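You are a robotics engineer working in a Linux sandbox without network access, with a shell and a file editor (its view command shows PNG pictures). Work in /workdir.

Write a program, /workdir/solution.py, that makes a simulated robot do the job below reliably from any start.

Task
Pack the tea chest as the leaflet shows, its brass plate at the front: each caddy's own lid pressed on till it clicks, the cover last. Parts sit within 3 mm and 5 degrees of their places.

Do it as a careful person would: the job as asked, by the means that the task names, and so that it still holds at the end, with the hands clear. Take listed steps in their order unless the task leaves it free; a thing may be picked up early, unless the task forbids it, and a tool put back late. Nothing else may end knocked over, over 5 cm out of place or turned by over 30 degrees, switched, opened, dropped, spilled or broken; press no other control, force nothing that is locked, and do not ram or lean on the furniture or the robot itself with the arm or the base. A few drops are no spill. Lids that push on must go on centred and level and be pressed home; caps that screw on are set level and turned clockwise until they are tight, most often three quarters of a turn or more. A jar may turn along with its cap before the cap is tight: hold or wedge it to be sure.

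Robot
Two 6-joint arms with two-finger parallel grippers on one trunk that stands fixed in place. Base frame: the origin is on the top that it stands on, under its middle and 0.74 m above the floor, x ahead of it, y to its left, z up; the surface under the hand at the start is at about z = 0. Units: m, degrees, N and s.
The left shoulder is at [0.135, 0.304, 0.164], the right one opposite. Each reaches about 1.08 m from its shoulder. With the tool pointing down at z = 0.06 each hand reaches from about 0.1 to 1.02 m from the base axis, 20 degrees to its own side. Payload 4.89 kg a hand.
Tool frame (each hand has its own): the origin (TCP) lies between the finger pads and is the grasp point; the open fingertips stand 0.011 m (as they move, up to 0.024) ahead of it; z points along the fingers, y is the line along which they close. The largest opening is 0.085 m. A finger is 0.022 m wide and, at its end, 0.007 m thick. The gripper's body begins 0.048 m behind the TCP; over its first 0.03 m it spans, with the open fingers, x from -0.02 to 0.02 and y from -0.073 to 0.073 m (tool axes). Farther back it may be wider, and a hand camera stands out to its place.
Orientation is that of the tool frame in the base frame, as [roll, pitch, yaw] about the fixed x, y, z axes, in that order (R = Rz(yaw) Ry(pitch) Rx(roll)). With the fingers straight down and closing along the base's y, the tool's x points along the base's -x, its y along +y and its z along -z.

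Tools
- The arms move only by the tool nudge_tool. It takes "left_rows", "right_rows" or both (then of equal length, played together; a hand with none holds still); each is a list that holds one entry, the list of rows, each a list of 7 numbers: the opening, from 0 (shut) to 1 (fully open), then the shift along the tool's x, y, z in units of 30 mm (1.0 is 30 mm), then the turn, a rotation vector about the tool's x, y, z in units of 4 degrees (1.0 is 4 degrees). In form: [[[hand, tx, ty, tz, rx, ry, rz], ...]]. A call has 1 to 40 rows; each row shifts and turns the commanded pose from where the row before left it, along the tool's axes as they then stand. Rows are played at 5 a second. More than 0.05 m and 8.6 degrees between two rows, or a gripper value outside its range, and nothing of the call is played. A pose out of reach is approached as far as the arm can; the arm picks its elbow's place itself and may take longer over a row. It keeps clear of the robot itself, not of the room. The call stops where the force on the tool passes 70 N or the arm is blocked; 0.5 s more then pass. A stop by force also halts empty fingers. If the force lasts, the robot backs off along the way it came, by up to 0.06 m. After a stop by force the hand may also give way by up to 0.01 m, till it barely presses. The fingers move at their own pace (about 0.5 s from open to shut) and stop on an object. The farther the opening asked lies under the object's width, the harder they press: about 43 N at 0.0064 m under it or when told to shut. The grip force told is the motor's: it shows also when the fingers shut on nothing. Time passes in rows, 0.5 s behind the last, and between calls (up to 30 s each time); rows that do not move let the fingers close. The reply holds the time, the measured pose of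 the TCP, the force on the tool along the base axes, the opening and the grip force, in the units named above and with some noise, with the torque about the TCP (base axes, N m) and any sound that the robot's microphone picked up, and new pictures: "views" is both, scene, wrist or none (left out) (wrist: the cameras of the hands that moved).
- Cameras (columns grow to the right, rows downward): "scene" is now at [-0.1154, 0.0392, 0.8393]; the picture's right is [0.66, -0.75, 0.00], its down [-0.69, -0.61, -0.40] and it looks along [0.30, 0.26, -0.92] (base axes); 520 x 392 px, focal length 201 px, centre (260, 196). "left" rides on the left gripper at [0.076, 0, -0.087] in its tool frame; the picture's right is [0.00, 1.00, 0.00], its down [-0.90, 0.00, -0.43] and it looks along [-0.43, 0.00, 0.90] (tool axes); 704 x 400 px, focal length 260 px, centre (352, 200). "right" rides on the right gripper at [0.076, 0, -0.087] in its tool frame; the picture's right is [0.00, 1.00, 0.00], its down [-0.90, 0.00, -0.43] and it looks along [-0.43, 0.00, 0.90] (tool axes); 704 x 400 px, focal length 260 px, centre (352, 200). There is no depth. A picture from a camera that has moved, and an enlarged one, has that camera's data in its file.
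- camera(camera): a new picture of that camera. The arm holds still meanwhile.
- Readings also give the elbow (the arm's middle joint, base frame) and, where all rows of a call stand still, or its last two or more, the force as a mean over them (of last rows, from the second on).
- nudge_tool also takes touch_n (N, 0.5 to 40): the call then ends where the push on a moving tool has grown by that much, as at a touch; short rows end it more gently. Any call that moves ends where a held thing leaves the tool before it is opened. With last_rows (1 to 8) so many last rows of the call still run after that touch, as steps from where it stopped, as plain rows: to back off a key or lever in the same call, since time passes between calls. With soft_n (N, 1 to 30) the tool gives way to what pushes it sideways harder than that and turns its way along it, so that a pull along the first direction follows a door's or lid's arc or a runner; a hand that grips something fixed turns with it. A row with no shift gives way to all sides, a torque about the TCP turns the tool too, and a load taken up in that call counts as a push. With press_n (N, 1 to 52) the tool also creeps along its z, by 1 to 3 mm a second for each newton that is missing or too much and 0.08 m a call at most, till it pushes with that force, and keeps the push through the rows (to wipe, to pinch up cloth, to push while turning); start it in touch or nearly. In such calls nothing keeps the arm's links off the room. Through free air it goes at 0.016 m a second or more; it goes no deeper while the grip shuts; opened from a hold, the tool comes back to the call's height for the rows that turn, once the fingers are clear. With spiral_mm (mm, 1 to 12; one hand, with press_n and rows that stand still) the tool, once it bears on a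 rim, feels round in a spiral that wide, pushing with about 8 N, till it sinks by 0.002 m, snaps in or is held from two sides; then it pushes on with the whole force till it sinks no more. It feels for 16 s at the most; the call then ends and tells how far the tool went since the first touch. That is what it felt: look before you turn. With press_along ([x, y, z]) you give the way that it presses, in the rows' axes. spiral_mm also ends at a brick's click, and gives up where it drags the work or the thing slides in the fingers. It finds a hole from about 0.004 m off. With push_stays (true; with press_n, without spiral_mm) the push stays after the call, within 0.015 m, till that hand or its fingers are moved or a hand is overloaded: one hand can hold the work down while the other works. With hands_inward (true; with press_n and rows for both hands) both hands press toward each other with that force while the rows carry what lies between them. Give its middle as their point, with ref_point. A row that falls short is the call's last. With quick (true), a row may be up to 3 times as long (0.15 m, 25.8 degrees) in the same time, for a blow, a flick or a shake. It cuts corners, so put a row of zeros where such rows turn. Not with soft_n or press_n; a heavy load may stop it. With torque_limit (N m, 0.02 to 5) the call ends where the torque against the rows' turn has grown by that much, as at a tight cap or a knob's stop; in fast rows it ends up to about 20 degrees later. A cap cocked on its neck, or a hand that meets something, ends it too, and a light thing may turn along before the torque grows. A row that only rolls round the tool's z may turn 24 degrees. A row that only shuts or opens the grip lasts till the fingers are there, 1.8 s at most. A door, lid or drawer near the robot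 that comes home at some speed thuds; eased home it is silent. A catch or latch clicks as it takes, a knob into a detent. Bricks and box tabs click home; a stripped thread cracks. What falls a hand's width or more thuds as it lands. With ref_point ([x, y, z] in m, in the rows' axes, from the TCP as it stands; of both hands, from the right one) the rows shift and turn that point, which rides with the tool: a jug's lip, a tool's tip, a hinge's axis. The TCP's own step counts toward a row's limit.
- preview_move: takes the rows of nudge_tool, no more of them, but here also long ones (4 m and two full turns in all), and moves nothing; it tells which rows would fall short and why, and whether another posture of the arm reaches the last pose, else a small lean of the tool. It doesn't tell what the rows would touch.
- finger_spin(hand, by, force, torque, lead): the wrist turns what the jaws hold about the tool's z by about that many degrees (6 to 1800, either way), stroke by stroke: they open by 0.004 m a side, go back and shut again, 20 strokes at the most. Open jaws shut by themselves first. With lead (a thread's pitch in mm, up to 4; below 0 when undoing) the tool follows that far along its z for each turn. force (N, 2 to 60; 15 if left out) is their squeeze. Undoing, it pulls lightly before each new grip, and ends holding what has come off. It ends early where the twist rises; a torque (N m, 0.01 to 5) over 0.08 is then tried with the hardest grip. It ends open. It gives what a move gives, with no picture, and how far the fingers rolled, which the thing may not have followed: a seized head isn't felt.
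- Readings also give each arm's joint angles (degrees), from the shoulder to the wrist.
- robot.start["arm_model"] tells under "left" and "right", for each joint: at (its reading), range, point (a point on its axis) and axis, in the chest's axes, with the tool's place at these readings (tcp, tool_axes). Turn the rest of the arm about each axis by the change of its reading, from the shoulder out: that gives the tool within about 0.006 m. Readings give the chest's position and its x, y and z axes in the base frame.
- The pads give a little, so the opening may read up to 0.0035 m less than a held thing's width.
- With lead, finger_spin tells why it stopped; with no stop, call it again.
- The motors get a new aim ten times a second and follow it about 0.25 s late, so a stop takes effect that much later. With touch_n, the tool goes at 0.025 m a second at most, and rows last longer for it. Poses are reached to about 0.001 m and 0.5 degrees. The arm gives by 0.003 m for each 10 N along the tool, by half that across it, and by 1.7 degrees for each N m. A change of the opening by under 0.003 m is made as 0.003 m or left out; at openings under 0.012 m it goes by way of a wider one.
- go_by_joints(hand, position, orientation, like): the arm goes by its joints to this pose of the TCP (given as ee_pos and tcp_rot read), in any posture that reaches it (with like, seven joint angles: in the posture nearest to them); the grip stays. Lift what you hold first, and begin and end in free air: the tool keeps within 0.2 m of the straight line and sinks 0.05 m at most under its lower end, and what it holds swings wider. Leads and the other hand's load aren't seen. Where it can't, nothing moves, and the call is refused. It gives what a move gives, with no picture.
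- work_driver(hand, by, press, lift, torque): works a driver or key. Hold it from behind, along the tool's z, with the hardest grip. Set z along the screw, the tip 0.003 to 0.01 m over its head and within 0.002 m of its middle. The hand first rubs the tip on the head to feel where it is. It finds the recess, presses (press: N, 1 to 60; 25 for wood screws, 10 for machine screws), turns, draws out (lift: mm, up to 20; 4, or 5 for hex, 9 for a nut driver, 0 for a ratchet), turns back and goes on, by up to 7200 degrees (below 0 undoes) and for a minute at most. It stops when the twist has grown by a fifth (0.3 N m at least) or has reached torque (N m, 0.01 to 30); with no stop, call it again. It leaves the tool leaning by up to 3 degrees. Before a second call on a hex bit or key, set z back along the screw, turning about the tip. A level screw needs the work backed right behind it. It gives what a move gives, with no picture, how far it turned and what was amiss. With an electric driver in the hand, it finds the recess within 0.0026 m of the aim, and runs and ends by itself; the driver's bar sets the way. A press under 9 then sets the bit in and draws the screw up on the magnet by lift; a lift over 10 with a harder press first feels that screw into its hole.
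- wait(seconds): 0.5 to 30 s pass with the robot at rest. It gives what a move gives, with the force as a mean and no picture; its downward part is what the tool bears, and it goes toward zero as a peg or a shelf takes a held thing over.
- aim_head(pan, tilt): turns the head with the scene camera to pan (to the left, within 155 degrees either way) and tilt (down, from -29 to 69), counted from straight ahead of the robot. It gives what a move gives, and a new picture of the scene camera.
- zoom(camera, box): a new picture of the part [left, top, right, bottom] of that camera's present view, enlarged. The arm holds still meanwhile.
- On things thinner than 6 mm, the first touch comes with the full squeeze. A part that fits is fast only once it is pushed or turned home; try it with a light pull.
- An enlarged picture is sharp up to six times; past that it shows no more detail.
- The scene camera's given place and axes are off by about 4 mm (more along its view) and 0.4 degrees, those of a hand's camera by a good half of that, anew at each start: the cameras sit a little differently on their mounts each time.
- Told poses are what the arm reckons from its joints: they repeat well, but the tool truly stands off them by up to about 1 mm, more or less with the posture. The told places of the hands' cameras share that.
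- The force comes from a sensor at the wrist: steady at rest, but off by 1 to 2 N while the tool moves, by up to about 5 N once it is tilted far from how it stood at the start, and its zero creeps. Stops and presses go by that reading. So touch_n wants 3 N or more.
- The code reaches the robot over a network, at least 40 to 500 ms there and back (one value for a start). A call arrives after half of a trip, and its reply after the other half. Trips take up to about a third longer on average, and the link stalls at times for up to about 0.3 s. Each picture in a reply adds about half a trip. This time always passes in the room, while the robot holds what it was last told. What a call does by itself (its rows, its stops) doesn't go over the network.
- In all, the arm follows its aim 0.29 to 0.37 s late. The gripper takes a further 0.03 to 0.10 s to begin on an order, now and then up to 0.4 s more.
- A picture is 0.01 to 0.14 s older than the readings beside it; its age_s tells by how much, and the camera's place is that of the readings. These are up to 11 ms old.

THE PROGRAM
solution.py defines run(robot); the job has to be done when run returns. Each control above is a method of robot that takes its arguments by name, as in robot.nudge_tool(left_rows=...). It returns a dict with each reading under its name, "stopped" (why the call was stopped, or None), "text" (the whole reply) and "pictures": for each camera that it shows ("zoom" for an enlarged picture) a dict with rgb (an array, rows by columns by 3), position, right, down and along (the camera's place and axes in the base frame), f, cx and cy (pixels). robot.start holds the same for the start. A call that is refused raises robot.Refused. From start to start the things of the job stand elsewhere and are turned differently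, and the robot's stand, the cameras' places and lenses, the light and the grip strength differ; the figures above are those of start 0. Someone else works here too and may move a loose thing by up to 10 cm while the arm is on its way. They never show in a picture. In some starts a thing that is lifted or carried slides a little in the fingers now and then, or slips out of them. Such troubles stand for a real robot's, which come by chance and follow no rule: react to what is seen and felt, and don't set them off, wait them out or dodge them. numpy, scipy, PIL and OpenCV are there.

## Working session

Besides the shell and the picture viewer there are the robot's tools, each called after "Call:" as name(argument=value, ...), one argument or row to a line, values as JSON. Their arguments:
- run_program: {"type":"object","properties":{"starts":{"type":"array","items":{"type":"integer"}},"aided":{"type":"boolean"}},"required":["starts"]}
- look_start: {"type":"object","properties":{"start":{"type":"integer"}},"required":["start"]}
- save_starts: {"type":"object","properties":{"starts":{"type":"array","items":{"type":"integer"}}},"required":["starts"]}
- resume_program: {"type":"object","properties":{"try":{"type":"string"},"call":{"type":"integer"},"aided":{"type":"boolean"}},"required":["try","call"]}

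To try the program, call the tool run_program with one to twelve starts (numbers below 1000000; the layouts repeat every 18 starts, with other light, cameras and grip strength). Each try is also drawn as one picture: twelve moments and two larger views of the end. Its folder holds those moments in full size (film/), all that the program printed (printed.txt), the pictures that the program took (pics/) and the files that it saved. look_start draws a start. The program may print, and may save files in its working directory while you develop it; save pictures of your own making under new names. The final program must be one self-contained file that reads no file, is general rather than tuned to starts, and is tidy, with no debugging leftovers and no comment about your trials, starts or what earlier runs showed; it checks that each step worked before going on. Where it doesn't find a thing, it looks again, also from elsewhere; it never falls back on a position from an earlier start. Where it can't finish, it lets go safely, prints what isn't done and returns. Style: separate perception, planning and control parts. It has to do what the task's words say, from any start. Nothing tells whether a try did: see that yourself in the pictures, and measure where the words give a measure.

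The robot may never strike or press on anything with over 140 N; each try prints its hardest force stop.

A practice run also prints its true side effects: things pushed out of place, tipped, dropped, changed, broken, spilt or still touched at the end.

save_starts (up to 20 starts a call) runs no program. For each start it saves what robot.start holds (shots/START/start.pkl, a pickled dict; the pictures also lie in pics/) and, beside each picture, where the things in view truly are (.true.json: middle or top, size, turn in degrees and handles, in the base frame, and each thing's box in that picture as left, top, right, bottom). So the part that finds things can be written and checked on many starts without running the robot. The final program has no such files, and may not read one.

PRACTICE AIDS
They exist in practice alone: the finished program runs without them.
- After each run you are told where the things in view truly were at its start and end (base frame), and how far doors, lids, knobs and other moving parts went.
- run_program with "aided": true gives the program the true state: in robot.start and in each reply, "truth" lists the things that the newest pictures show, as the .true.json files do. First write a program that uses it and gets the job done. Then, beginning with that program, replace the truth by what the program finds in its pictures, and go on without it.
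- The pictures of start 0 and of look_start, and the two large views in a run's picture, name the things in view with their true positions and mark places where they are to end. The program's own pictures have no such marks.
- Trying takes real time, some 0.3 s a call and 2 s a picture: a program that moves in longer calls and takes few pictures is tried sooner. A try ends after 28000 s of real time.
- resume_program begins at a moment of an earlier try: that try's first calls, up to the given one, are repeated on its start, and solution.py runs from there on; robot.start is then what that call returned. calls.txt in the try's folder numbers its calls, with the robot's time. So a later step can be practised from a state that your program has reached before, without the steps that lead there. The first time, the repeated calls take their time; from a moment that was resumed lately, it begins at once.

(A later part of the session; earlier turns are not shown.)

```bash
cd /workdir; cat src/40_perception.py src/45_finding.py
```

```text
# ---------------------------------------------------------------- perception: pictures

class View:
    """One picture and the camera that took it."""

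    def __init__(self, picture, hand, mount_error):
        axes = np.column_stack([picture["right"], picture["down"], picture["along"]])
        self.told_pose = pose(picture["position"], Rotation.from_matrix(axes).as_matrix())
        self.pose = self.told_pose @ twist(mount_error)
        self.hand = hand
        self.f = picture["f"]
        self.centre = np.array([picture["cx"], picture["cy"]]) - 0.5
        self.size = np.array(picture["rgb"].shape[1::-1])
        self.image = cv2.GaussianBlur(picture["rgb"].astype(np.float32), (0, 0), 0.8)
        self.contrast = contrast_of(self.image)
        self.table_colour = np.median(self.image[::4, ::4], axis=(0, 1))

    @property
    def eye(self):
        return self.pose[:3, 3]

    def project(self, points, camera=None):
        seen = apply(inv(self.pose if camera is None else camera), points)
        return seen[..., :2] / np.maximum(seen[..., 2:], 1e-3) * self.f + self.centre

    def frames(self, points):
        pixels = self.project(points)
        return ((pixels > 2) & (pixels < self.size - 3)).all(axis=-1)

    def shows(self, points, things=()):
        """Which points lie in the picture with neither the hand nor these things before them."""
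        shown = self.frames(points)
        for thing in (self.hand, *things):
            into_own = inv(thing.pose)
            eye, own = apply(into_own, self.eye), apply(into_own, points)
            for solid in thing.kind.solids:
                shown &= ~solid.hides(eye, own)
        return shown

    def colours(self, points):
        return sample(self.image, self.project(points))


def sample(image, pixels):
    """The image at these pixels, which may be a list or a grid."""
    grid = pixels.reshape(-1, pixels.shape[-2], 2).astype(np.float32)
    values = cv2.remap(image, grid, None, cv2.INTER_LINEAR, borderMode=cv2.BORDER_REPLICATE)
    return values.reshape(*pixels.shape[:-1], -1)


def contrast_of(image):
    """Each colour's slope along the columns and along the rows, relative to its brightness."""
    brightness = cv2.GaussianBlur(image, (0, 0), 4) + 20
    return [cv2.Sobel(image, cv2.CV_32F, dx, 1 - dx, scale=1 / 8) / brightness for dx in (1, 0)]


# ---------------------------------------------------------------- perception: fitting outlines

FAINT_EDGE = 0.012      # contrast per pixel of an edge that counts by half


class Outline:
    """A thing's visible outline, and the picture's edges within some reach across it."""

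    def __init__(self, view, thing, others, reach):
        self.view = view
        eye = apply(inv(thing.pose), view.eye)
        pieces = [(*piece, np.full(len(piece[0]), shape.shade))
                  for shape in thing.kind.solids + thing.kind.marks if shape.shade is not None
                  for piece in shape.outline(eye)]
        points, directions, inward, shade = [np.concatenate(column) for column in zip(*pieces)]
        shown = view.shows(apply(thing.pose, points), [thing, *others])
        self.share_shown = shown.mean()
        self.points, shade = points[shown], shade[shown]
        if not shown.any():
            return

        def image_step(steps):
            return view.project(apply(thing.pose, self.points + MM * steps[shown])) - self.pixels

        self.pixels = view.project(apply(thing.pose, self.points))
        along = unit(image_step(directions))
        self.normals = along[:, ::-1] * (1, -1)
        self.normals *= np.where((self.normals * image_step(inward)).sum(axis=1) < 0, -1, 1)[:, None]
        self.pixel_size = norm(apply(thing.pose, self.points) - view.eye, axis=1) / view.f
        self.half = int(np.clip(reach / self.pixel_size.min() + 2, 3, 60))

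        spots = self.pixels[:, None] + np.arange(-self.half, self.half + 1)[:, None] * self.normals[:, None]
        slopes = np.mean([[sample(slope, spots + aside * along[:, None]) for slope in view.contrast]
                          for aside in (-1.5, 0, 1.5)], axis=0)
        across, lengthwise = [np.einsum("inkc,ni->nkc", slopes, way) for way in (self.normals, along)]
        self.strength = np.where(shade[:, None] == 0, norm(across, axis=-1) / np.sqrt(3),
                                 shade[:, None] * across.mean(axis=-1))
        clean = np.maximum(self.strength - 1.5 * norm(lengthwise, axis=-1) / np.sqrt(3), 0)
        crest = self.strength >= maximum_filter1d(self.strength, 3, axis=1)
        self.edges = crest * clean ** 2 / (clean ** 2 + FAINT_EDGE ** 2)
        self.edges[:, [0, -1]] = 0

    def offsets(self, thing_pose, camera=None):
        """How far each point moves across the outline, in pixels, with the thing at another pose."""
        moved = self.view.project(apply(thing_pose, self.points), camera)
        return ((moved - self.pixels) * self.normals).sum(axis=1)

    def nearest_edges(self):
        """For each point the offset of its likeliest edge, and how much that edge counts."""
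        steps = np.arange(-self.half, self.half + 1)
        liking = self.edges * np.sqrt(np.abs(self.strength)) * np.exp(-(steps / self.half) ** 2)
        rows, best = np.arange(len(self.points)), np.clip(liking.argmax(axis=1), 1, 2 * self.half - 1)
        before, peak, after = [self.strength[rows, best + k] for k in (-1, 0, 1)]
        between = np.clip((after - before) / (2 * np.maximum(2 * peak - before - after, 1e-6)), -1, 1)
        return steps[best] + between, self.edges[rows, best]


def looseness(x=0, y=0, z=0, roll=0, pitch=0, yaw=0):
    """How far a pose may be off, in mm and degrees, along and about its own axes."""
    return np.r_[np.array([x, y, z]) * MM, np.radians([roll, pitch, yaw])]


def fit(view, thing, loose, others=(), pivot=None):
    """The thing moved so that its outline lies on the picture's edges, or None if out of sight.

    It moves along and about the axes of the pivot (its own, if none is given).
    """
    pivot = thing.pose if pivot is None else pivot
    in_pivot, free = inv(pivot) @ thing.pose, np.flatnonzero(loose)

    def moved(amounts):
        return pivot @ twist(np.eye(6)[:, free] @ amounts * loose) @ in_pivot

    extent = max(norm(apply(in_pivot, solid.corners()), axis=1).max() for solid in thing.kind.solids)
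    outline = Outline(view, thing, others, 2.5 * np.hypot(loose[:3].max(), extent * loose[3:].max()))
    if len(outline.points) < 12:
        return None
    amounts = best_overlay(outline, np.column_stack([outline.offsets(moved(step / 10)) * 10
                                                     for step in np.eye(len(free))]))
    for reach in (1.0 * MM, 0.5 * MM):
        outline = Outline(view, thing.at(moved(amounts)), others, reach)
        if len(outline.points) < 12:
            return None
        offsets, weights = outline.nearest_edges()
        amounts = least_squares(lambda a: np.r_[weights * (outline.offsets(moved(a)) - offsets), 0.5 * a],
                                amounts, loss="cauchy", f_scale=0.7).x
    misses = np.abs(outline.offsets(moved(amounts)) - offsets)
    agreeing = weights * (misses < 0.8 + 0.4 * MM / outline.pixel_size)
    return replace(thing, pose=moved(amounts), support=float(agreeing.mean()))


def fit_held(view, thing, tool):
    """A held thing where it truly sits between the fingers, or None if it is not there.

    It is taken to have slid, or also swung, only if that explains the picture clearly better.
    """
    pads, spin = tool @ pose((0, 0, 0.012)), 1 if thing.kind is COVER else 0
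    held, to_beat = None, 0.4
    for freedom in ((0.3 if thing.kind in DIVIDERS else 0.8, 0.8, 0, 0, 0), (2, 0.8, 2.5, 0, 0), (2, 0.8, 2.5, 0, 2.5)):
        fitted = fit(view, thing, looseness(*freedom, spin), pivot=pads)
        if fitted and fitted.support > to_beat:
            held, to_beat = fitted, fitted.support + 0.12
    return held


def best_overlay(outline, leverage):
    """The amounts of each free move that put most of an outline on edges, by narrowing trials."""
    chance = np.random.default_rng(0)
    rows, best = np.arange(len(outline.points)), np.zeros(leverage.shape[1])
    typical = np.median(norm(leverage, axis=1))
    for width in (1.0, 0.5, 0.25, 0.12):
        slack = 2 * round(0.15 * width * typical) + 3
        reward = uniform_filter1d(maximum_filter1d(outline.edges, slack, axis=1), 3, axis=1)
        trials = np.vstack([best, best + width * chance.standard_normal((250 * len(best), len(best)))])
        columns = np.clip(np.rint(trials @ leverage.T).astype(int) + outline.half, 0, 2 * outline.half)
        best = trials[np.argmax(reward[rows, columns].mean(axis=1) - 0.004 * (trials ** 2).sum(axis=1))]
    return best


def mount_error_from(views, chest, others):
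    """How a hand's camera sits off its told place, from pictures of the chest with the hand turned."""
    loose = np.r_[looseness(2, 2, 2, 0.3, 0.3, 0.3), looseness(10, 10, 0.01, 0.01, 0.01, 3)]
    fitted = [fit(view, chest, looseness(4, 4, 2, yaw=1.5), others) for view in views]
    outlines = [Outline(view, found, others, 0.7 * MM) for view, found in zip(views, fitted)
                if found and found.support > 0.55]
    if len(outlines) < 2:
        return None
    edges = [outline.nearest_edges() for outline in outlines]

    def misses(amounts):
        error, shift = np.split(amounts * loose, 2)
        return np.concatenate([2 * amounts] + [
            weights * (outline.offsets(chest.pose @ twist(shift), outline.view.told_pose @ twist(error))
                       - offsets) for outline, (offsets, weights) in zip(outlines, edges)])

    rough = least_squares(misses, np.zeros(12)).x
    error, shift = np.split(least_squares(misses, rough, loss="soft_l1", f_scale=0.7).x * loose, 2)
    return error, chest.at(chest.pose @ twist(shift))


# ---------------------------------------------------------------- perception: finding things

def rectangle(half_x, half_y, middle=0.0):
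    """Points round a rectangle and its normals there, as complex numbers, from half sizes in mm."""
    xs, ys = np.arange(-half_x, half_x, 1.0), np.arange(-half_y, half_y, 1.0)
    points = np.r_[xs + 1j * half_y, xs - 1j * half_y, half_x + 1j * ys, -half_x + 1j * ys]
    return middle + points * MM, np.r_[np.full(2 * len(xs), 1j), np.ones(2 * len(ys))]


def circle(radius):
    normals = np.exp(2j * np.pi * np.arange(160) / 160)
    return normals * radius * MM, normals


# What each kind shows from above: the height of that figure, the figure, and a cell size for it.
TOP_FIGURES = {
    CHEST: (0.042, [rectangle(60, 89)], 2 * MM),
    COVER: (0.051, [rectangle(66, 95), rectangle(50, 79)], 2 * MM),
    FULL_RACK: (0.048, [rectangle(2, 55, x) for x in RACK_SLOTS], 1.5 * MM),
    CADDY: (0.060, [circle(21)], 1.2 * MM),
    LID: (0.015, [circle(24)], 1.2 * MM),
}


def edge_directions(view, z, cell):
    """The picture laid flat at a height: its corner, and each cell's edge at twice its angle."""
    eye = view.eye
    corners = np.array(list(product(*zip((0, 0), view.size))))
    rays = np.column_stack([(corners - view.centre) / view.f, np.ones(4)]) @ view.pose[:3, :3].T
    spread = rays[:, :2] / np.maximum(-rays[:, 2:], 1e-3) * (eye[2] - z)
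    low, high = [eye[:2] + np.clip(end, -0.45, 0.45) for end in (spread.min(axis=0), spread.max(axis=0))]
    xs, ys = np.meshgrid(*[np.arange(a, b, cell) for a, b in zip(low, high)], indexing="ij")
    points = np.stack([xs, ys, np.full_like(xs, z)], axis=-1)
    smooth = cv2.GaussianBlur(view.image, (0, 0), 0.5 * cell * view.f / (eye[2] - z))
    along_y, along_x = contrast_of(sample(smooth, view.project(points)))
    slope = along_x + 1j * along_y
    power = (np.abs(slope) ** 2).mean(axis=-1) + (1.5 * FAINT_EDGE) ** 2
    return low, (slope ** 2).mean(axis=-1) / power * view.frames(points)


def sightings(view, kind, most):
    """The likeliest rough poses of a kind's top figure in a picture."""
    z, figures, cell = TOP_FIGURES[kind]
    points, normals = [np.concatenate(column) for column in zip(*figures)]
    low, directions = edge_directions(view, z, cell)
    shape = [cv2.getOptimalDFTSize(n + int(np.abs(points).max() / cell)) for n in directions.shape]
    spectrum = fft2(directions, shape)
    yaws = [0] if kind in ROUND else np.arange(-90, 90, 3)
    scores = []
    for yaw in yaws:
        spin, stencil = np.exp(1j * np.radians(yaw)), np.zeros(shape, np.complex64)
        cells = np.round(points * spin / cell)
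        np.add.at(stencil, (cells.real.astype(int), cells.imag.astype(int)), (normals * spin) ** 2)
        match = ifft2(spectrum * fft2(stencil).conj()).real / len(points)
        scores.append(match[:directions.shape[0], :directions.shape[1]])
    score, which = np.max(scores, axis=0), np.argmax(scores, axis=0)
    peaks = np.argwhere((score == maximum_filter(score, int(0.03 / cell))) & (score > 0.3))
    peaks = sorted(peaks, key=lambda peak: -score[tuple(peak)])[:most]
    return [Thing(kind, upright(*(low + peak * cell), 0, yaws[which[tuple(peak)]])) for peak in peaks]


def find_all(view, kind, others=()):
    """Every thing of a kind that stands on the table in a picture, the best seen first."""
    loose = looseness(2, 2, yaw=0 if kind in ROUND else 1.5)
    fitted = [fit(view, guess, loose, others) for guess in sightings(view, kind, 14 if kind in ROUND else 3)]
    return sorted((thing for thing in fitted if thing and looks_like(view, thing)),
                  key=lambda thing: -thing.support)


# ---------------------------------------------------------------- perception: looks

# A tint is redness, blueness and lightness, measured against the table's.
TINT_AXES = np.array([[1, -1, 0], [-0.5, -0.5, 1], [0.2, 0.2, 0.2]])
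PAINTS = {"red": (0.95, -0.28, -0.22), "green": (-0.86, 0.06, -0.2), "blue": (-0.66, 1.23, -0.15),
          "yellow": (0.05, -1.07, 0.0), "white": (-0.11, 0.32, 0.0), "black": (-0.12, 0.4, -0.52)}
SHEEN = np.array([-0.03, 0.1, -0.07])       # what any glossy paint fades to
WORST_MISFIT = 0.35
PAINTED_SPOTS = {LID: ring(0.012, 0.015, 24),
                 CADDY: np.vstack([ring(0.0229, 0.05, 96), ring(0.024, 0.047, 48)])}


def tint_of(view, colours):
    return np.log((colours + 10) / (view.table_colour + 10)) @ TINT_AXES.T


def tints(view, thing, points, others=()):
    """The tints at those of a thing's points that are in sight."""
    points = apply(thing.pose, points)
    return tint_of(view, view.colours(points)[view.shows(points, [thing, *others])])


def tint(view, thing, points):
    seen = tints(view, thing, points)
    return np.median(seen, axis=0) if len(seen) else np.full(3, np.nan)


def grain(view, thing, z):
    """How speckled a round thing's top is: tea leaves are, paint is not."""
    rings = [apply(thing.pose, ring(radius * MM, z, 90)) for radius in (9, 11, 13, 15, 17)]
    grey = view.colours(np.array(rings)).mean(axis=-1)
    return np.abs(grey - np.roll(grey, 4, axis=1)).mean() / (grey.mean() + 10)


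LEAST_SUPPORT = {CHEST: 0.55, FULL_RACK: 0.6, LONG: 0.5, SHORT: 0.5, CADDY: 0.6, LID: 0.7, COVER: 0.68}


def looks_like(view, thing):
    """Whether a fitted outline also has the looks of its kind."""
    if thing.support < LEAST_SUPPORT[thing.kind]:
        return False
    if thing.kind is CADDY:
        return grain(view, thing, 0.058) > 0.06
    if thing.kind is LID:
        stands_out = norm(tint(view, thing, PAINTED_SPOTS[LID]) - tint(view, thing, ring(0.034, 0, 36)))
        return grain(view, thing, 0.015) < 0.05 and stands_out > 0.25
    if thing.kind is FULL_RACK:
        plate = [(x, y, 0.004) for x in (-0.053, -0.024, -0.016, 0.016, 0.024, 0.053)
                 for y in np.linspace(-0.035, 0.035, 8)]
        _, blueness, lightness = tints(view, thing, plate).T
        return ((blueness > 0.2) & (lightness < -0.1)).sum() > 0.75 * len(blueness)
    return True


def is_bare(view, spot, radius):
    """Whether a picture shows nothing but table round a spot."""
    points = np.vstack([ring(r, 0, 160) for r in np.arange(0, radius, 2 * MM)]) + spot
    if not view.shows(points).all():
        return False
    slopes = norm([sample(slope, view.project(points)) for slope in view.contrast], axis=0)
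    return slopes.mean(axis=-1).max() < 0.055 and np.abs(tint_of(view, view.colours(points))[:, :2]).max() < 0.4


def colour_misfits(view, thing):
    """How badly each paint explains a caddy's or a lid's tint. From afar a thin rim looks faded."""
    seen = np.minimum(tint(view, thing, PAINTED_SPOTS[thing.kind]), (np.inf, np.inf, 0)) - SHEEN
    paints = np.array(list(PAINTS.values())) - SHEEN
    faintest = 0.2 if norm(view.eye - thing.place) / view.f > 0.6 * MM else 0.8
    strengths = np.clip(paints @ seen / (paints ** 2).sum(axis=1), faintest, 1.1)
    return np.nan_to_num(norm(seen - strengths[:, None] * paints, axis=1), nan=WORST_MISFIT)


def paint_misfit(name, thing):
    return thing.misfits[list(PAINTS).index(name.split()[0])] if thing.kind in ROUND else 0


def shows_plate(view, chest):
    """Whether the chest's front is, at some height, much yellower in its middle than beside it."""
    def blueness(start, z):
        ys = start + np.arange(0, 0.02, 0.002)
        return tint(view, chest, [(-0.0665, y, z) for y in (*ys, *-ys)])[1]

    return any(blueness(0.036, z) - blueness(0, z) > 0.2 for z in np.arange(0.004, 0.032, 0.002))


# The centred lines of print on a label: their height, half their width in degrees, and how much
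# each counts. The blank strips lie between and beside them.
PRINT_LINES = ((0.034, 29, 1.0), (0.026, 42, 0.4), (0.0195, 12, 1.0))
BLANK_STRIPS = (0.0375, 0.0305, 0.0222, 0.016)


def label_yaw(view, caddy, others):
    """The caddy's turn as its label tells it, or None if no print is in sight."""
    toward_eye = np.degrees(np.arctan2(*(view.eye - caddy.place)[1::-1]))
    angles = np.arange(-60, 61)

    def strip(z):
        spots = np.radians(toward_eye + angles)
        return caddy.place + np.column_stack([0.024 * np.cos(spots), 0.024 * np.sin(spots), z + 0 * spots])

    def lightness(z):
        return np.log(np.mean([view.colours(strip(z + dz * MM)) for dz in (-0.5, 0, 0.5)], axis=(0, 2)) + 5)

    blanks = [lightness(z) for z in BLANK_STRIPS]
    middles, score = np.arange(-100, 101), 0
    for (z, half_width, weight), above, below in zip(PRINT_LINES, blanks, blanks[1:]):
        ink = maximum_filter1d((above + below) / 2 - lightness(z), 5) / np.cos(np.radians(angles))
        evidence = (np.clip(ink / 0.08, 0, 1) - 0.5) * view.shows(strip(z), others)
        within = np.clip(half_width + 2 - np.abs(angles - middles[:, None]), -3, 3) / 6 + 0.5
        score = score + weight * within @ (evidence * np.cos(np.radians(angles)))
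    return toward_eye + 180 + middles[score.argmax()] if score.max() > 3 else None


# ---------------------------------------------------------------- perception: telling things apart

class Census:
    """Gathers sightings from picture after picture, and puts the wanted names to them."""
    KINDS = {"chest": CHEST, "rack": FULL_RACK, "cover": COVER, "caddy": CADDY, "lid": LID}

    def __init__(self, names, known):
        self.wanted = {name: self.KINDS[name.split()[-1]] for name in names}
        self.known = known
        self.groups = []

    def add(self, view):
        for kind in set(self.wanted.values()):
            for thing in find_all(view, kind, self.known):
                if any(other.kind is kind and apart(other.pose, thing.pose) < 0.015 for other in self.known):
                    continue
                thing.misfits = colour_misfits(view, thing) if kind in ROUND else np.zeros(len(PAINTS))
                same = [group for group in self.groups
                        if group[0].kind is kind and apart(group[0].pose, thing.pose) < 0.015]
                if not same:
                    self.groups.append([])
                (same or self.groups)[-1].append(thing)

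    def identify(self):
        """The best sighting for each name that has a fitting one."""
        def misfit(name, thing, group):
            if thing.kind is not self.wanted[name]:
                return WORST_MISFIT
            return min(paint_misfit(name, thing) - 0.02 * sum(seen.support for seen in group), WORST_MISFIT)

        names = list(self.wanted)
        things = [replace(max(group, key=lambda seen: seen.support),
                          misfits=np.mean([seen.misfits for seen in group], axis=0)) for group in self.groups]
        costs = np.array([[misfit(name, *pair) for pair in zip(things, self.groups)] for name in names])
        return {names[row]: things[column]
                for row, column in zip(*linear_sum_assignment(costs)) if costs[row, column] < WORST_MISFIT}


def renamed_by_paint(things):
    """The same names and things, paired so that the paints fit best on the whole."""
    names, candidates = list(things), list(things.values())
    _, order = linear_sum_assignment([[paint_misfit(name, thing) for thing in candidates] for name in names])
    return {name: candidates[index] for name, index in zip(names, order)}


def dividers_in_rack(view, others):
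    """The rack, its long divider, and the short ones from the nearer on; None if they are not all seen."""
    for full in find_all(view, FULL_RACK, others)[:1]:
        rack = Thing(RACK, full.pose)
        slots = [full.pose @ upright(x, 0, 0.004) for x in RACK_SLOTS]
        choices = []
        for long_slot in slots:
            in_order = sorted(slots, key=lambda slot: apart(slot, long_slot))
            guesses = [Thing(kind, slot) for kind, slot in zip((LONG, SHORT, SHORT), in_order)]
            choices.append([fit(view, guess, looseness(1, 3), [*others, rack, *(g for g in guesses if g is not guess)])
                            for guess in guesses])
        whole = [dividers for dividers in choices if all(dividers)]
        if whole:
            return rack, *max(whole, key=lambda dividers: sum(divider.support for divider in dividers))
    return None
```

```bash
cd /workdir; cat src/50_planning.py src/60_control.py
```

```text
# ---------------------------------------------------------------- planning: what the leaflet shows

@dataclass(frozen=True, eq=False)
class Part:
    """One step of the leaflet: a thing and its seat in the chest's axes."""
    name: str
    kind: Kind
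    seat: np.ndarray


FLOOR = 0.008
CELLS = {"green": (0.029, 0.058), "red": (0.029, 0.0), "yellow": (0.029, -0.058),
         "blue": (-0.029, 0.058), "white": (-0.029, 0.0), "black": (-0.029, -0.058)}
LEAFLET = [
    Part("long divider", LONG, upright(0, 0, FLOOR)),
    Part("first short divider", SHORT, upright(0, 0.029, FLOOR, 90)),
    Part("second short divider", SHORT, upright(0, -0.029, FLOOR, 90)),
    *[Part(f"{colour} caddy", CADDY, upright(*cell, FLOOR)) for colour, cell in CELLS.items()],
    *[Part(f"{colour} lid", LID, upright(*cell, FLOOR + 0.05)) for colour, cell in CELLS.items()],
    Part("cover", COVER, upright(0, 0, 0.034)),
]


def same_looking_turns(kind):
    """The turns about its own z after which a thing looks as before."""
    return {CADDY: (0,), LID: range(0, 360, 45)}.get(kind, (0, 180))


# ---------------------------------------------------------------- planning: reach and routes

class Reach:
    """Where one arm stands, and which ways and poses suit it."""
    SIDESTEP = 0.127        # the wrist passes the foot's axis at this distance
    WRIST_BEHIND_TCP = 0.242
    RING = 0.29             # routes keep this far from the foot's axis

    def __init__(self, side):
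        self.sign = 1 if side == "left" else -1
        self.foot = np.array([0.06, 0.42 * self.sign])

    def distance(self, point):
        return norm(point[:2] - self.foot)

    def wrist(self, tool):
        return tool[:3, 3] - self.WRIST_BEHIND_TCP * tool[:3, 2]

    def heading(self, tool):
        x, y = self.wrist(tool)[:2] - self.foot
        return np.degrees(np.arctan2(y, x) + self.sign * np.arcsin(min(1, self.SIDESTEP / np.hypot(x, y))))

    def shoulder(self, tool):
        return Thing(SHOULDER, upright(*self.foot, 0, self.heading(tool) - 90 * self.sign))

    def unwound_yaw(self, tool):
        """The hand's yaw, counted so that the wrist passes no stop between two such values."""
        return self.heading(tool) + wrap(yaw_of(tool) - self.heading(tool))

    def strain(self, tool):
        """How awkward a pose is: 0 if it is easy, infinite if it is plainly out of reach."""
        stretch = self.distance(self.wrist(tool))
        wrist_turn = abs(self.unwound_yaw(tool) - self.heading(tool))
        if not 0.195 < stretch < 0.93 or wrist_turn > 168:
            return np.inf
        return 30 * max(0.26 - stretch, stretch - 0.84, 0) + max(wrist_turn - 140, 0) / 30

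    def parked(self, bearing, distance):
        angle = self.sign * bearing
        return hand_pose((*self.foot, 0.36) + turn("z", angle)[:, 0] * distance, angle)

    def route(self, start, goal, height):
        """Legs of poses from start to goal, at that height or above and round the arm's own foot."""
        up, down = [at_height(end, max(end[2, 3], height)) for end in (start, goal)]
        out, back = [pose(self.off_foot(end[:3, 3]), end[:3, :3]) for end in (up, down)]
        return [line(start, up), line(up, out), self.sweep(out, back), line(back, down), line(down, goal)]

    def off_foot(self, points):
        spokes = points[..., :2] - self.foot
        lengths = np.maximum(norm(spokes, axis=-1, keepdims=True), self.RING)
        return np.concatenate([self.foot + unit(spokes) * lengths, points[..., 2:]], axis=-1)

    def sweep(self, start, goal):
        track = self.off_foot(np.linspace(start[:3, 3], goal[:3, 3], 400))
        run = np.r_[0, np.cumsum(norm(np.diff(track, axis=0), axis=1) + 1e-9)]
        first, last = self.unwound_yaw(start), self.unwound_yaw(goal)
        lean = turn("z", -first) @ start[:3, :3]
        change = rotation_vector(lean.T @ turn("z", -last) @ goal[:3, :3])
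        return [pose([np.interp(share * run[-1], run, column) for column in track.T],
                     turn("z", first + share * (last - first)) @ lean
                     @ Rotation.from_rotvec(share * change).as_matrix())
                for share in shares(run[-1], abs(last - first) + np.degrees(norm(change)))]


def shares(length, degrees):
    """How much of a move is done after each of its rows."""
    count = int(np.ceil(max(length / 0.044, degrees / 8) - 1e-4))
    return np.arange(1, count + 1) / max(count, 1)


def line(start, goal):
    shift, change = goal[:3, 3] - start[:3, 3], rotation_vector(start[:3, :3].T @ goal[:3, :3])
    return [pose(start[:3, 3] + share * shift, start[:3, :3] @ Rotation.from_rotvec(share * change).as_matrix())
            for share in shares(norm(shift), np.degrees(norm(change)))]


def room(mover, obstacles, enough=0.02):
    """The least distance between a thing and the obstacles, counted up to what is enough."""
    least, points = enough, mover.points
    for obstacle in obstacles:
        near = points[norm(points - obstacle.middle, axis=1) < obstacle.kind.radius + least]
        if len(near):
            own = apply(inv(obstacle.pose), near)
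            least = min(least, *(solid.distance(own).min() for solid in obstacle.kind.solids))
    return least


def awkwardness(tool):
    """A hand is best held upright with its camera toward the robot, away from unknown things."""
    return tilt_of(tool @ pose(axes=FINGERS_DOWN)) / 12 + (wrap(yaw_of(tool)) / 100) ** 2


# ---------------------------------------------------------------- planning: where to look from

HAND_CAMERA = pose((0.076, 0, -0.087), turn("y", -25.3) @ turn("z", 90))      # in the tool's axes
FOCAL_LENGTH = 260
TRAVEL_HEIGHT = 0.15


def viewpoints(reach, point, yaw):
    """Tool poses from which the hand's camera sees a point, those nearest to this yaw first."""
    def cost(tool):
        return reach.strain(tool) + awkwardness(upright(0, 0, 0, -yaw) @ tool)

    tools = [hand_pose(point, yaw + aside, lean) @ pose(-apply(HAND_CAMERA, (0, -0.01, 0.24)))
             for aside in range(-180, 180, 30) for lean in (0, -15, 15)]
    return sorted((tool for tool in tools if np.isfinite(cost(tool)) and tool[2, 3] > 0.125), key=cost)


def edge_on(tool, thing):
    """Whether the hand's camera would see next to nothing of a divider's face."""
    return thing.kind in DIVIDERS and abs((inv(thing.pose) @ tool @ HAND_CAMERA)[0, 3]) < 0.035


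# ---------------------------------------------------------------- planning: grips and carries

@dataclass(frozen=True, eq=False)
class Grip:
    """The tool's pose in a thing's axes, the width that the fingers close on, and their opening before."""
    tool: np.ndarray
    width: float
    opening: float
    cost: float

    @property
    def release_opening(self):
        return self.width + 0.007

    @property
    def carrying_height(self):
        return CARRY_CLEARANCE + self.tool[2, 3]


def grips_at(tip_height, width, spins, leans, offsets=(0.0,), cost=0.0):
    """Grips whose fingertips reach down to a height on the thing, at offsets along its own y."""
    return [Grip(hand_pose((0, offset, tip_height + 0.011 * np.sin(np.radians(abs(lean)))), spin, lean)
                 @ pose((0, 0, -fingertip_reach(width))),
                 width, width + spare, cost + 15 * abs(offset) + (spare < 0.01))
            for spin, lean, offset, spare in product(spins, leans, offsets, (0.016, 0.005))]


def centred_between_fingers(in_hand, grip):
    """A thing's pose in the tool's axes once the closing fingers have lined it up."""
    x, _, z = in_hand[:3, 3]
    return pose((x, 0, z), grip.tool[:3, :3].T)


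ALL_ROUND, CROSSWISE, SLIGHT = range(0, 360, 15), (-90, 90), (0, -10, 10, -20, 20)
GRIPS = {
    LONG: grips_at(0.017, 0.004, CROSSWISE, SLIGHT, (0, -0.048, 0.048)),
    SHORT: grips_at(0.017, 0.004, CROSSWISE, SLIGHT, (-0.022, 0.022, -0.034, 0.034)),
    CADDY: (grips_at(0.0455, 0.048, ALL_ROUND, SLIGHT) + grips_at(0.0522, 0.043, ALL_ROUND, SLIGHT, cost=1)
            + grips_at(0.028, 0.048, ALL_ROUND, (0, -15, 15, -30, 30, -45, 45), cost=1)),
    LID: grips_at(0.003, 0.048, ALL_ROUND, SLIGHT),
    COVER: grips_at(0.057, 0.022, ALL_ROUND, (0,)),
}
CARRY_CLEARANCE = 0.085     # of a carried thing's foot above the table
LEAST_ROOM = 0.001


@dataclass(frozen=True, eq=False)
class Carry:
    """A way to move a thing: its grip, the tool's pose at the pick, and the thing's pose at the end."""
    grip: Grip
    pick: np.ndarray
    goal: np.ndarray

    @property
    def drop(self):
        return self.goal @ self.grip.tool


def carries(reach, thing, goals, obstacles):
    """The ways for an arm to take a thing to one of the goals without touching others, best first."""
    costs = {}

    def pose_cost(tool, opening):
        key = (np.round(tool, 4) + 0.0).tobytes(), opening
        if key not in costs:
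            costs[key] = reach.strain(tool) + awkwardness(tool)
            if np.isfinite(costs[key]):
                spare = room(hand_at(tool, opening), [*obstacles, reach.shoulder(tool)])
                costs[key] += max(0.008 - spare, 0) / 0.002 if spare > LEAST_ROOM else np.inf
        return costs[key]

    def cost(carry):
        picking = carry.grip.cost + pose_cost(carry.pick, carry.grip.opening)
        return picking + pose_cost(carry.drop, carry.grip.release_opening) if np.isfinite(picking) else picking

    def load_clears_shoulder(carry):
        legs = reach.route(carry.pick, carry.drop, carry.grip.carrying_height)
        return all(room(thing.at(tool @ inv(carry.grip.tool)), [reach.shoulder(tool)]) > 0.008
                   for leg in legs for tool in leg[::-2])

    options = [Carry(grip, thing.pose @ grip.tool, goal) for grip in GRIPS[thing.kind] for goal in goals]
    return filter(load_clears_shoulder, sorted((c for c in options if np.isfinite(cost(c))), key=cost))


def pressing_poses(reach, point, yaw):
    """Tool poses with the lowest edge of the shut fingertips on a point, those nearest to this yaw first."""
    def cost(tool):
        return reach.strain(tool) + awkwardness(upright(0, 0, 0, -yaw) @ tool)

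    tools = [hand_pose(point, yaw + aside, lean) @ pose((0.011 * np.sign(lean), 0, -fingertip_reach(0)))
             for aside in range(-180, 180, 30) for lean in SLIGHT]
    return sorted((tool for tool in tools if np.isfinite(cost(tool))), key=cost)


def resting_places(thing, reaches, obstacles):
    """Level poses on the table, clear of these obstacles, that the arms reach well; the best first."""
    def cost(place):
        distances = [reach.distance(place[:3, 3]) for reach in reaches]
        return sum(5 * max(0.3 - d, d - 0.8, 0) for d in distances) + apart(place, thing.pose)

    places = [upright(x, y) for x in np.arange(0.16, 0.45, 0.02) for y in np.arange(-0.4, 0.85, 0.02)]
    return (place for place in sorted(places, key=cost) if room(thing.at(place), obstacles, 0.04) > 0.035)


# ---------------------------------------------------------------- control

class Setback(Exception):
    """A step went wrong in a way that a fresh look and another try may mend."""


class Arm:
    """One arm with its gripper and its camera."""
    WIDEST = 0.085
    PICTURE = np.array([704.0, 400.0])
    ASIDE, AWAY = [(35, 0.33)], [(35, 0.33), (110, 0.29), (140, 0.5)]      # bearings and distances

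    def __init__(self, robot, side):
        self.robot, self.side, self.reach = robot, side, Reach(side)
        self.mount_error = None
        self.opening = self.WIDEST
        self.parking = []
        self.sounds = ""
        self.read(robot.start)
        self.aim, self.aim_known = self.tool, True      # the commanded pose, reckoned from the rows

    def read(self, reply):
        def own(name):
            return reply.get(f"{self.side}_{name}")

        self.tool = pose(own("ee_pos"), Rotation.from_euler("xyz", own("tcp_rot"), degrees=True).as_matrix())
        self.gap = own("finger_gap")
        self.force = np.array(own("wrist_force") if own("mean force") is None else own("mean force"))
        self.torque = np.array(own("wrist_torque"))
        self.sounds += str(reply.get("heard") or "")

    def rows(self, poses):
        steps = [inv(before) @ after for before, after in zip([self.aim, *poses], poses)]
        rows = [[min(self.opening / self.WIDEST, 1), *step[:3, 3] / 0.03,
                 *np.degrees(rotation_vector(step[:3, :3])) / 4] for step in steps]
        return {f"{self.side}_rows": [np.array(rows).tolist()]}

    def can_follow(self, legs):
        """Whether the arm could run through these legs of poses, clear of the robot itself."""
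        thinned = ([tool for leg in legs for tool in leg[::-stride][::-1]] for stride in range(1, 20))
        poses = next(poses for poses in thinned if len(poses) <= 40)
        return not poses or "every row is in reach" in self.robot.preview_move(**self.rows(poses))["text"]

    def follow(self, poses, **options):
        """Run through poses, and tell why the arm stopped early if it did."""
        for first in range(0, len(poses), 40):
            batch = poses[first:first + 40]
            reply = self.robot.nudge_tool(**self.rows(batch), **options)
            self.read(reply)
            fell_short = self.aim_known and norm(self.tool[:3, 3] - batch[-1][:3, 3]) > 0.012
            if reply["stopped"] or fell_short or "press_n" in options:
                self.aim, self.aim_known = self.tool, False
                return reply["stopped"] or ("it fell short" if fell_short else None)
            self.aim = batch[-1]
        return None

    def run(self, poses, **options):
        stopped = self.follow(poses, **options)
        if stopped:
            raise Setback(f"the {self.side} arm stopped: {stopped}")

    def go(self, target, rest=0, **options):
        """Move in a straight line, then stand still for some rows."""
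        self.run(line(self.aim, target) + [target] * rest, **options)

    def rise(self, height=TRAVEL_HEIGHT):
        """Go straight up into free air. There the readings tell the aim, if a stop or a press left it unknown."""
        self.go(at_height(self.aim, max(self.aim[2, 3], height)), rest=0 if self.aim_known else 3)
        if not self.aim_known:
            self.aim, self.aim_known = self.tool, True

    def route(self, target, height=TRAVEL_HEIGHT):
        return self.reach.route(self.aim, target, height)

    def fly(self, target, height=TRAVEL_HEIGHT):
        """Go to a pose through free air, and there bring the reckoned aim nearer to the readings."""
        self.run([tool for leg in self.route(target, height) for tool in leg] + [target])
        slip = inv(self.aim) @ self.tool
        self.aim = self.aim @ twist(0.3 * np.r_[slip[:3, 3], rotation_vector(slip[:3, :3])])

    def try_to_fly(self, target, height=TRAVEL_HEIGHT):
        possible = self.can_follow(self.route(target, height))
        if possible:
            self.fly(target, height)
        return possible

    def park(self, stations):
        """Go along these stations, or back along those passed, until the last one given."""
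        while len(self.parking) < len(stations):
            self.fly(self.reach.parked(*stations[len(self.parking)]))
            self.parking = stations[:len(self.parking) + 1]

    def come_back(self):
        while len(self.parking) > 1:
            self.fly(self.reach.parked(*self.parking[-2]))
            self.parking = self.parking[:-1]
        self.parking = []

    def set_opening(self, opening):
        self.opening = opening
        self.run([self.aim])

    def holds(self):
        return self.opening == 0 and self.gap > 0.002

    def heard_click(self):
        return "snap" in self.sounds or "click" in self.sounds

    def picture(self, box):
        reply = self.robot.zoom(camera=self.side, box=[float(edge) for edge in box])
        return View(reply["pictures"]["zoom"], hand_at(self.tool, self.gap),
                    np.zeros(6) if self.mount_error is None else self.mount_error)

    def look_at(self, *things):
        """A picture enlarged round these things."""
        seen = apply(inv(self.tool @ HAND_CAMERA), np.vstack([thing.points for thing in things]))
        pixels = np.clip(self.PICTURE / 2 + FOCAL_LENGTH * seen[:, :2] / seen[:, 2:], 0, self.PICTURE)
        low, high = pixels.min(axis=0) - 18, pixels.max(axis=0) + 18
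        half = self.PICTURE / 2 * np.clip(((high - low) / self.PICTURE).max(), 0.42, 1)
        middle = np.clip((low + high) / 2, half, self.PICTURE - half)
        return self.picture([*(middle - half), *(middle + half)])


# Heights above its seat at which a part may catch on a rim of the chest, a caddy or the rack.
RIMS = {LONG: (0.034, 0.0285), SHORT: (0.044, 0.034, 0.0285, 0.022), CADDY: (0.044,), LID: (0.010,),
        COVER: (0.008,), RACK: (0.014,)}
SEATED_WITHIN = 0.0028
FEELING_STEP = 1.1 * MM


def feel_into_seat(arm, seat, rims, most_steps):
    """Lower a held part until it rests, and tell how far above its seat that is.

    Each rim is tried gently. Where the part catches, the hand feels round for the way in.
    """
    arm.go(shifted(seat, dz=max(rims, default=0) + 0.005), rest=4)
    unloaded, aside, tried = arm.force, (0, 0), []

    def push_at(step, height, **options):
        target = shifted(seat, *np.multiply(step, FEELING_STEP), height)
        arm.follow(line(arm.aim, target) + [target] * 2, **options)
        if not arm.holds():
            raise Setback("it left the fingers")
        return arm.force[2] - unloaded[2]

    def way_in(height, push):
        off_rim = unit(np.cross(arm.torque, (0, 0, 1))[:2])
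        hint = 0.2 * np.clip((arm.force - unloaded)[:2], -1, 1) + 0.05 * off_rim
        steps = [step for step in product(range(-3, 4), repeat=2) if step not in (aside, *tried)]
        steps.sort(key=lambda step: norm(np.subtract(step, aside)) + 0.4 * norm(step) - step @ hint)
        for step in steps[:most_steps - len(tried)]:
            tried.append(step)
            if push_at(step, height) < max(1.35, push / 3):
                return step
        raise Setback("it caught on a rim")

    def height_now():
        return arm.tool[2, 3] - seat[2, 3]

    heights = [rim - beyond for rim in rims for beyond in (0.0013, 0.003)]
    while heights:
        height = heights.pop(0)
        while (push := push_at(aside, height)) > 5.5 and height < max(rims) + 0.006:
            height += 0.001
        if push > 2:
            aside = way_in(height, push)
            heights = [height - 0.0015] + [lower for lower in heights if lower < height - 0.0025]
        else:
            tried.clear()
    push_at(aside, 0.001, touch_n=5)
    height = height_now()
    while height > -0.012 and push_at(aside, height := height - 0.002) < 3.2:
        pass
    if not -0.008 < height_now() < min((*rims, 0.01)) - 0.003:
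        raise Setback(f"it came to rest {height_now() / MM:.0f} mm above its seat")
    return height_now()


def press_down(arm, tool, forces):
    """Press straight down at this pose with each force in turn until a click, and tell the height reached."""
    arm.set_opening(0)
    arm.sounds = ""
    arm.follow(line(arm.aim, shifted(tool, dz=-0.002)), touch_n=4)
    down = (arm.aim[:3, :3].T @ (0, 0, -1)).tolist()
    for force in forces:
        arm.follow([arm.aim] * 6, press_n=force, press_along=down)
        if arm.heard_click():
            break
    return arm.tool[2, 3] - tool[2, 3]
```

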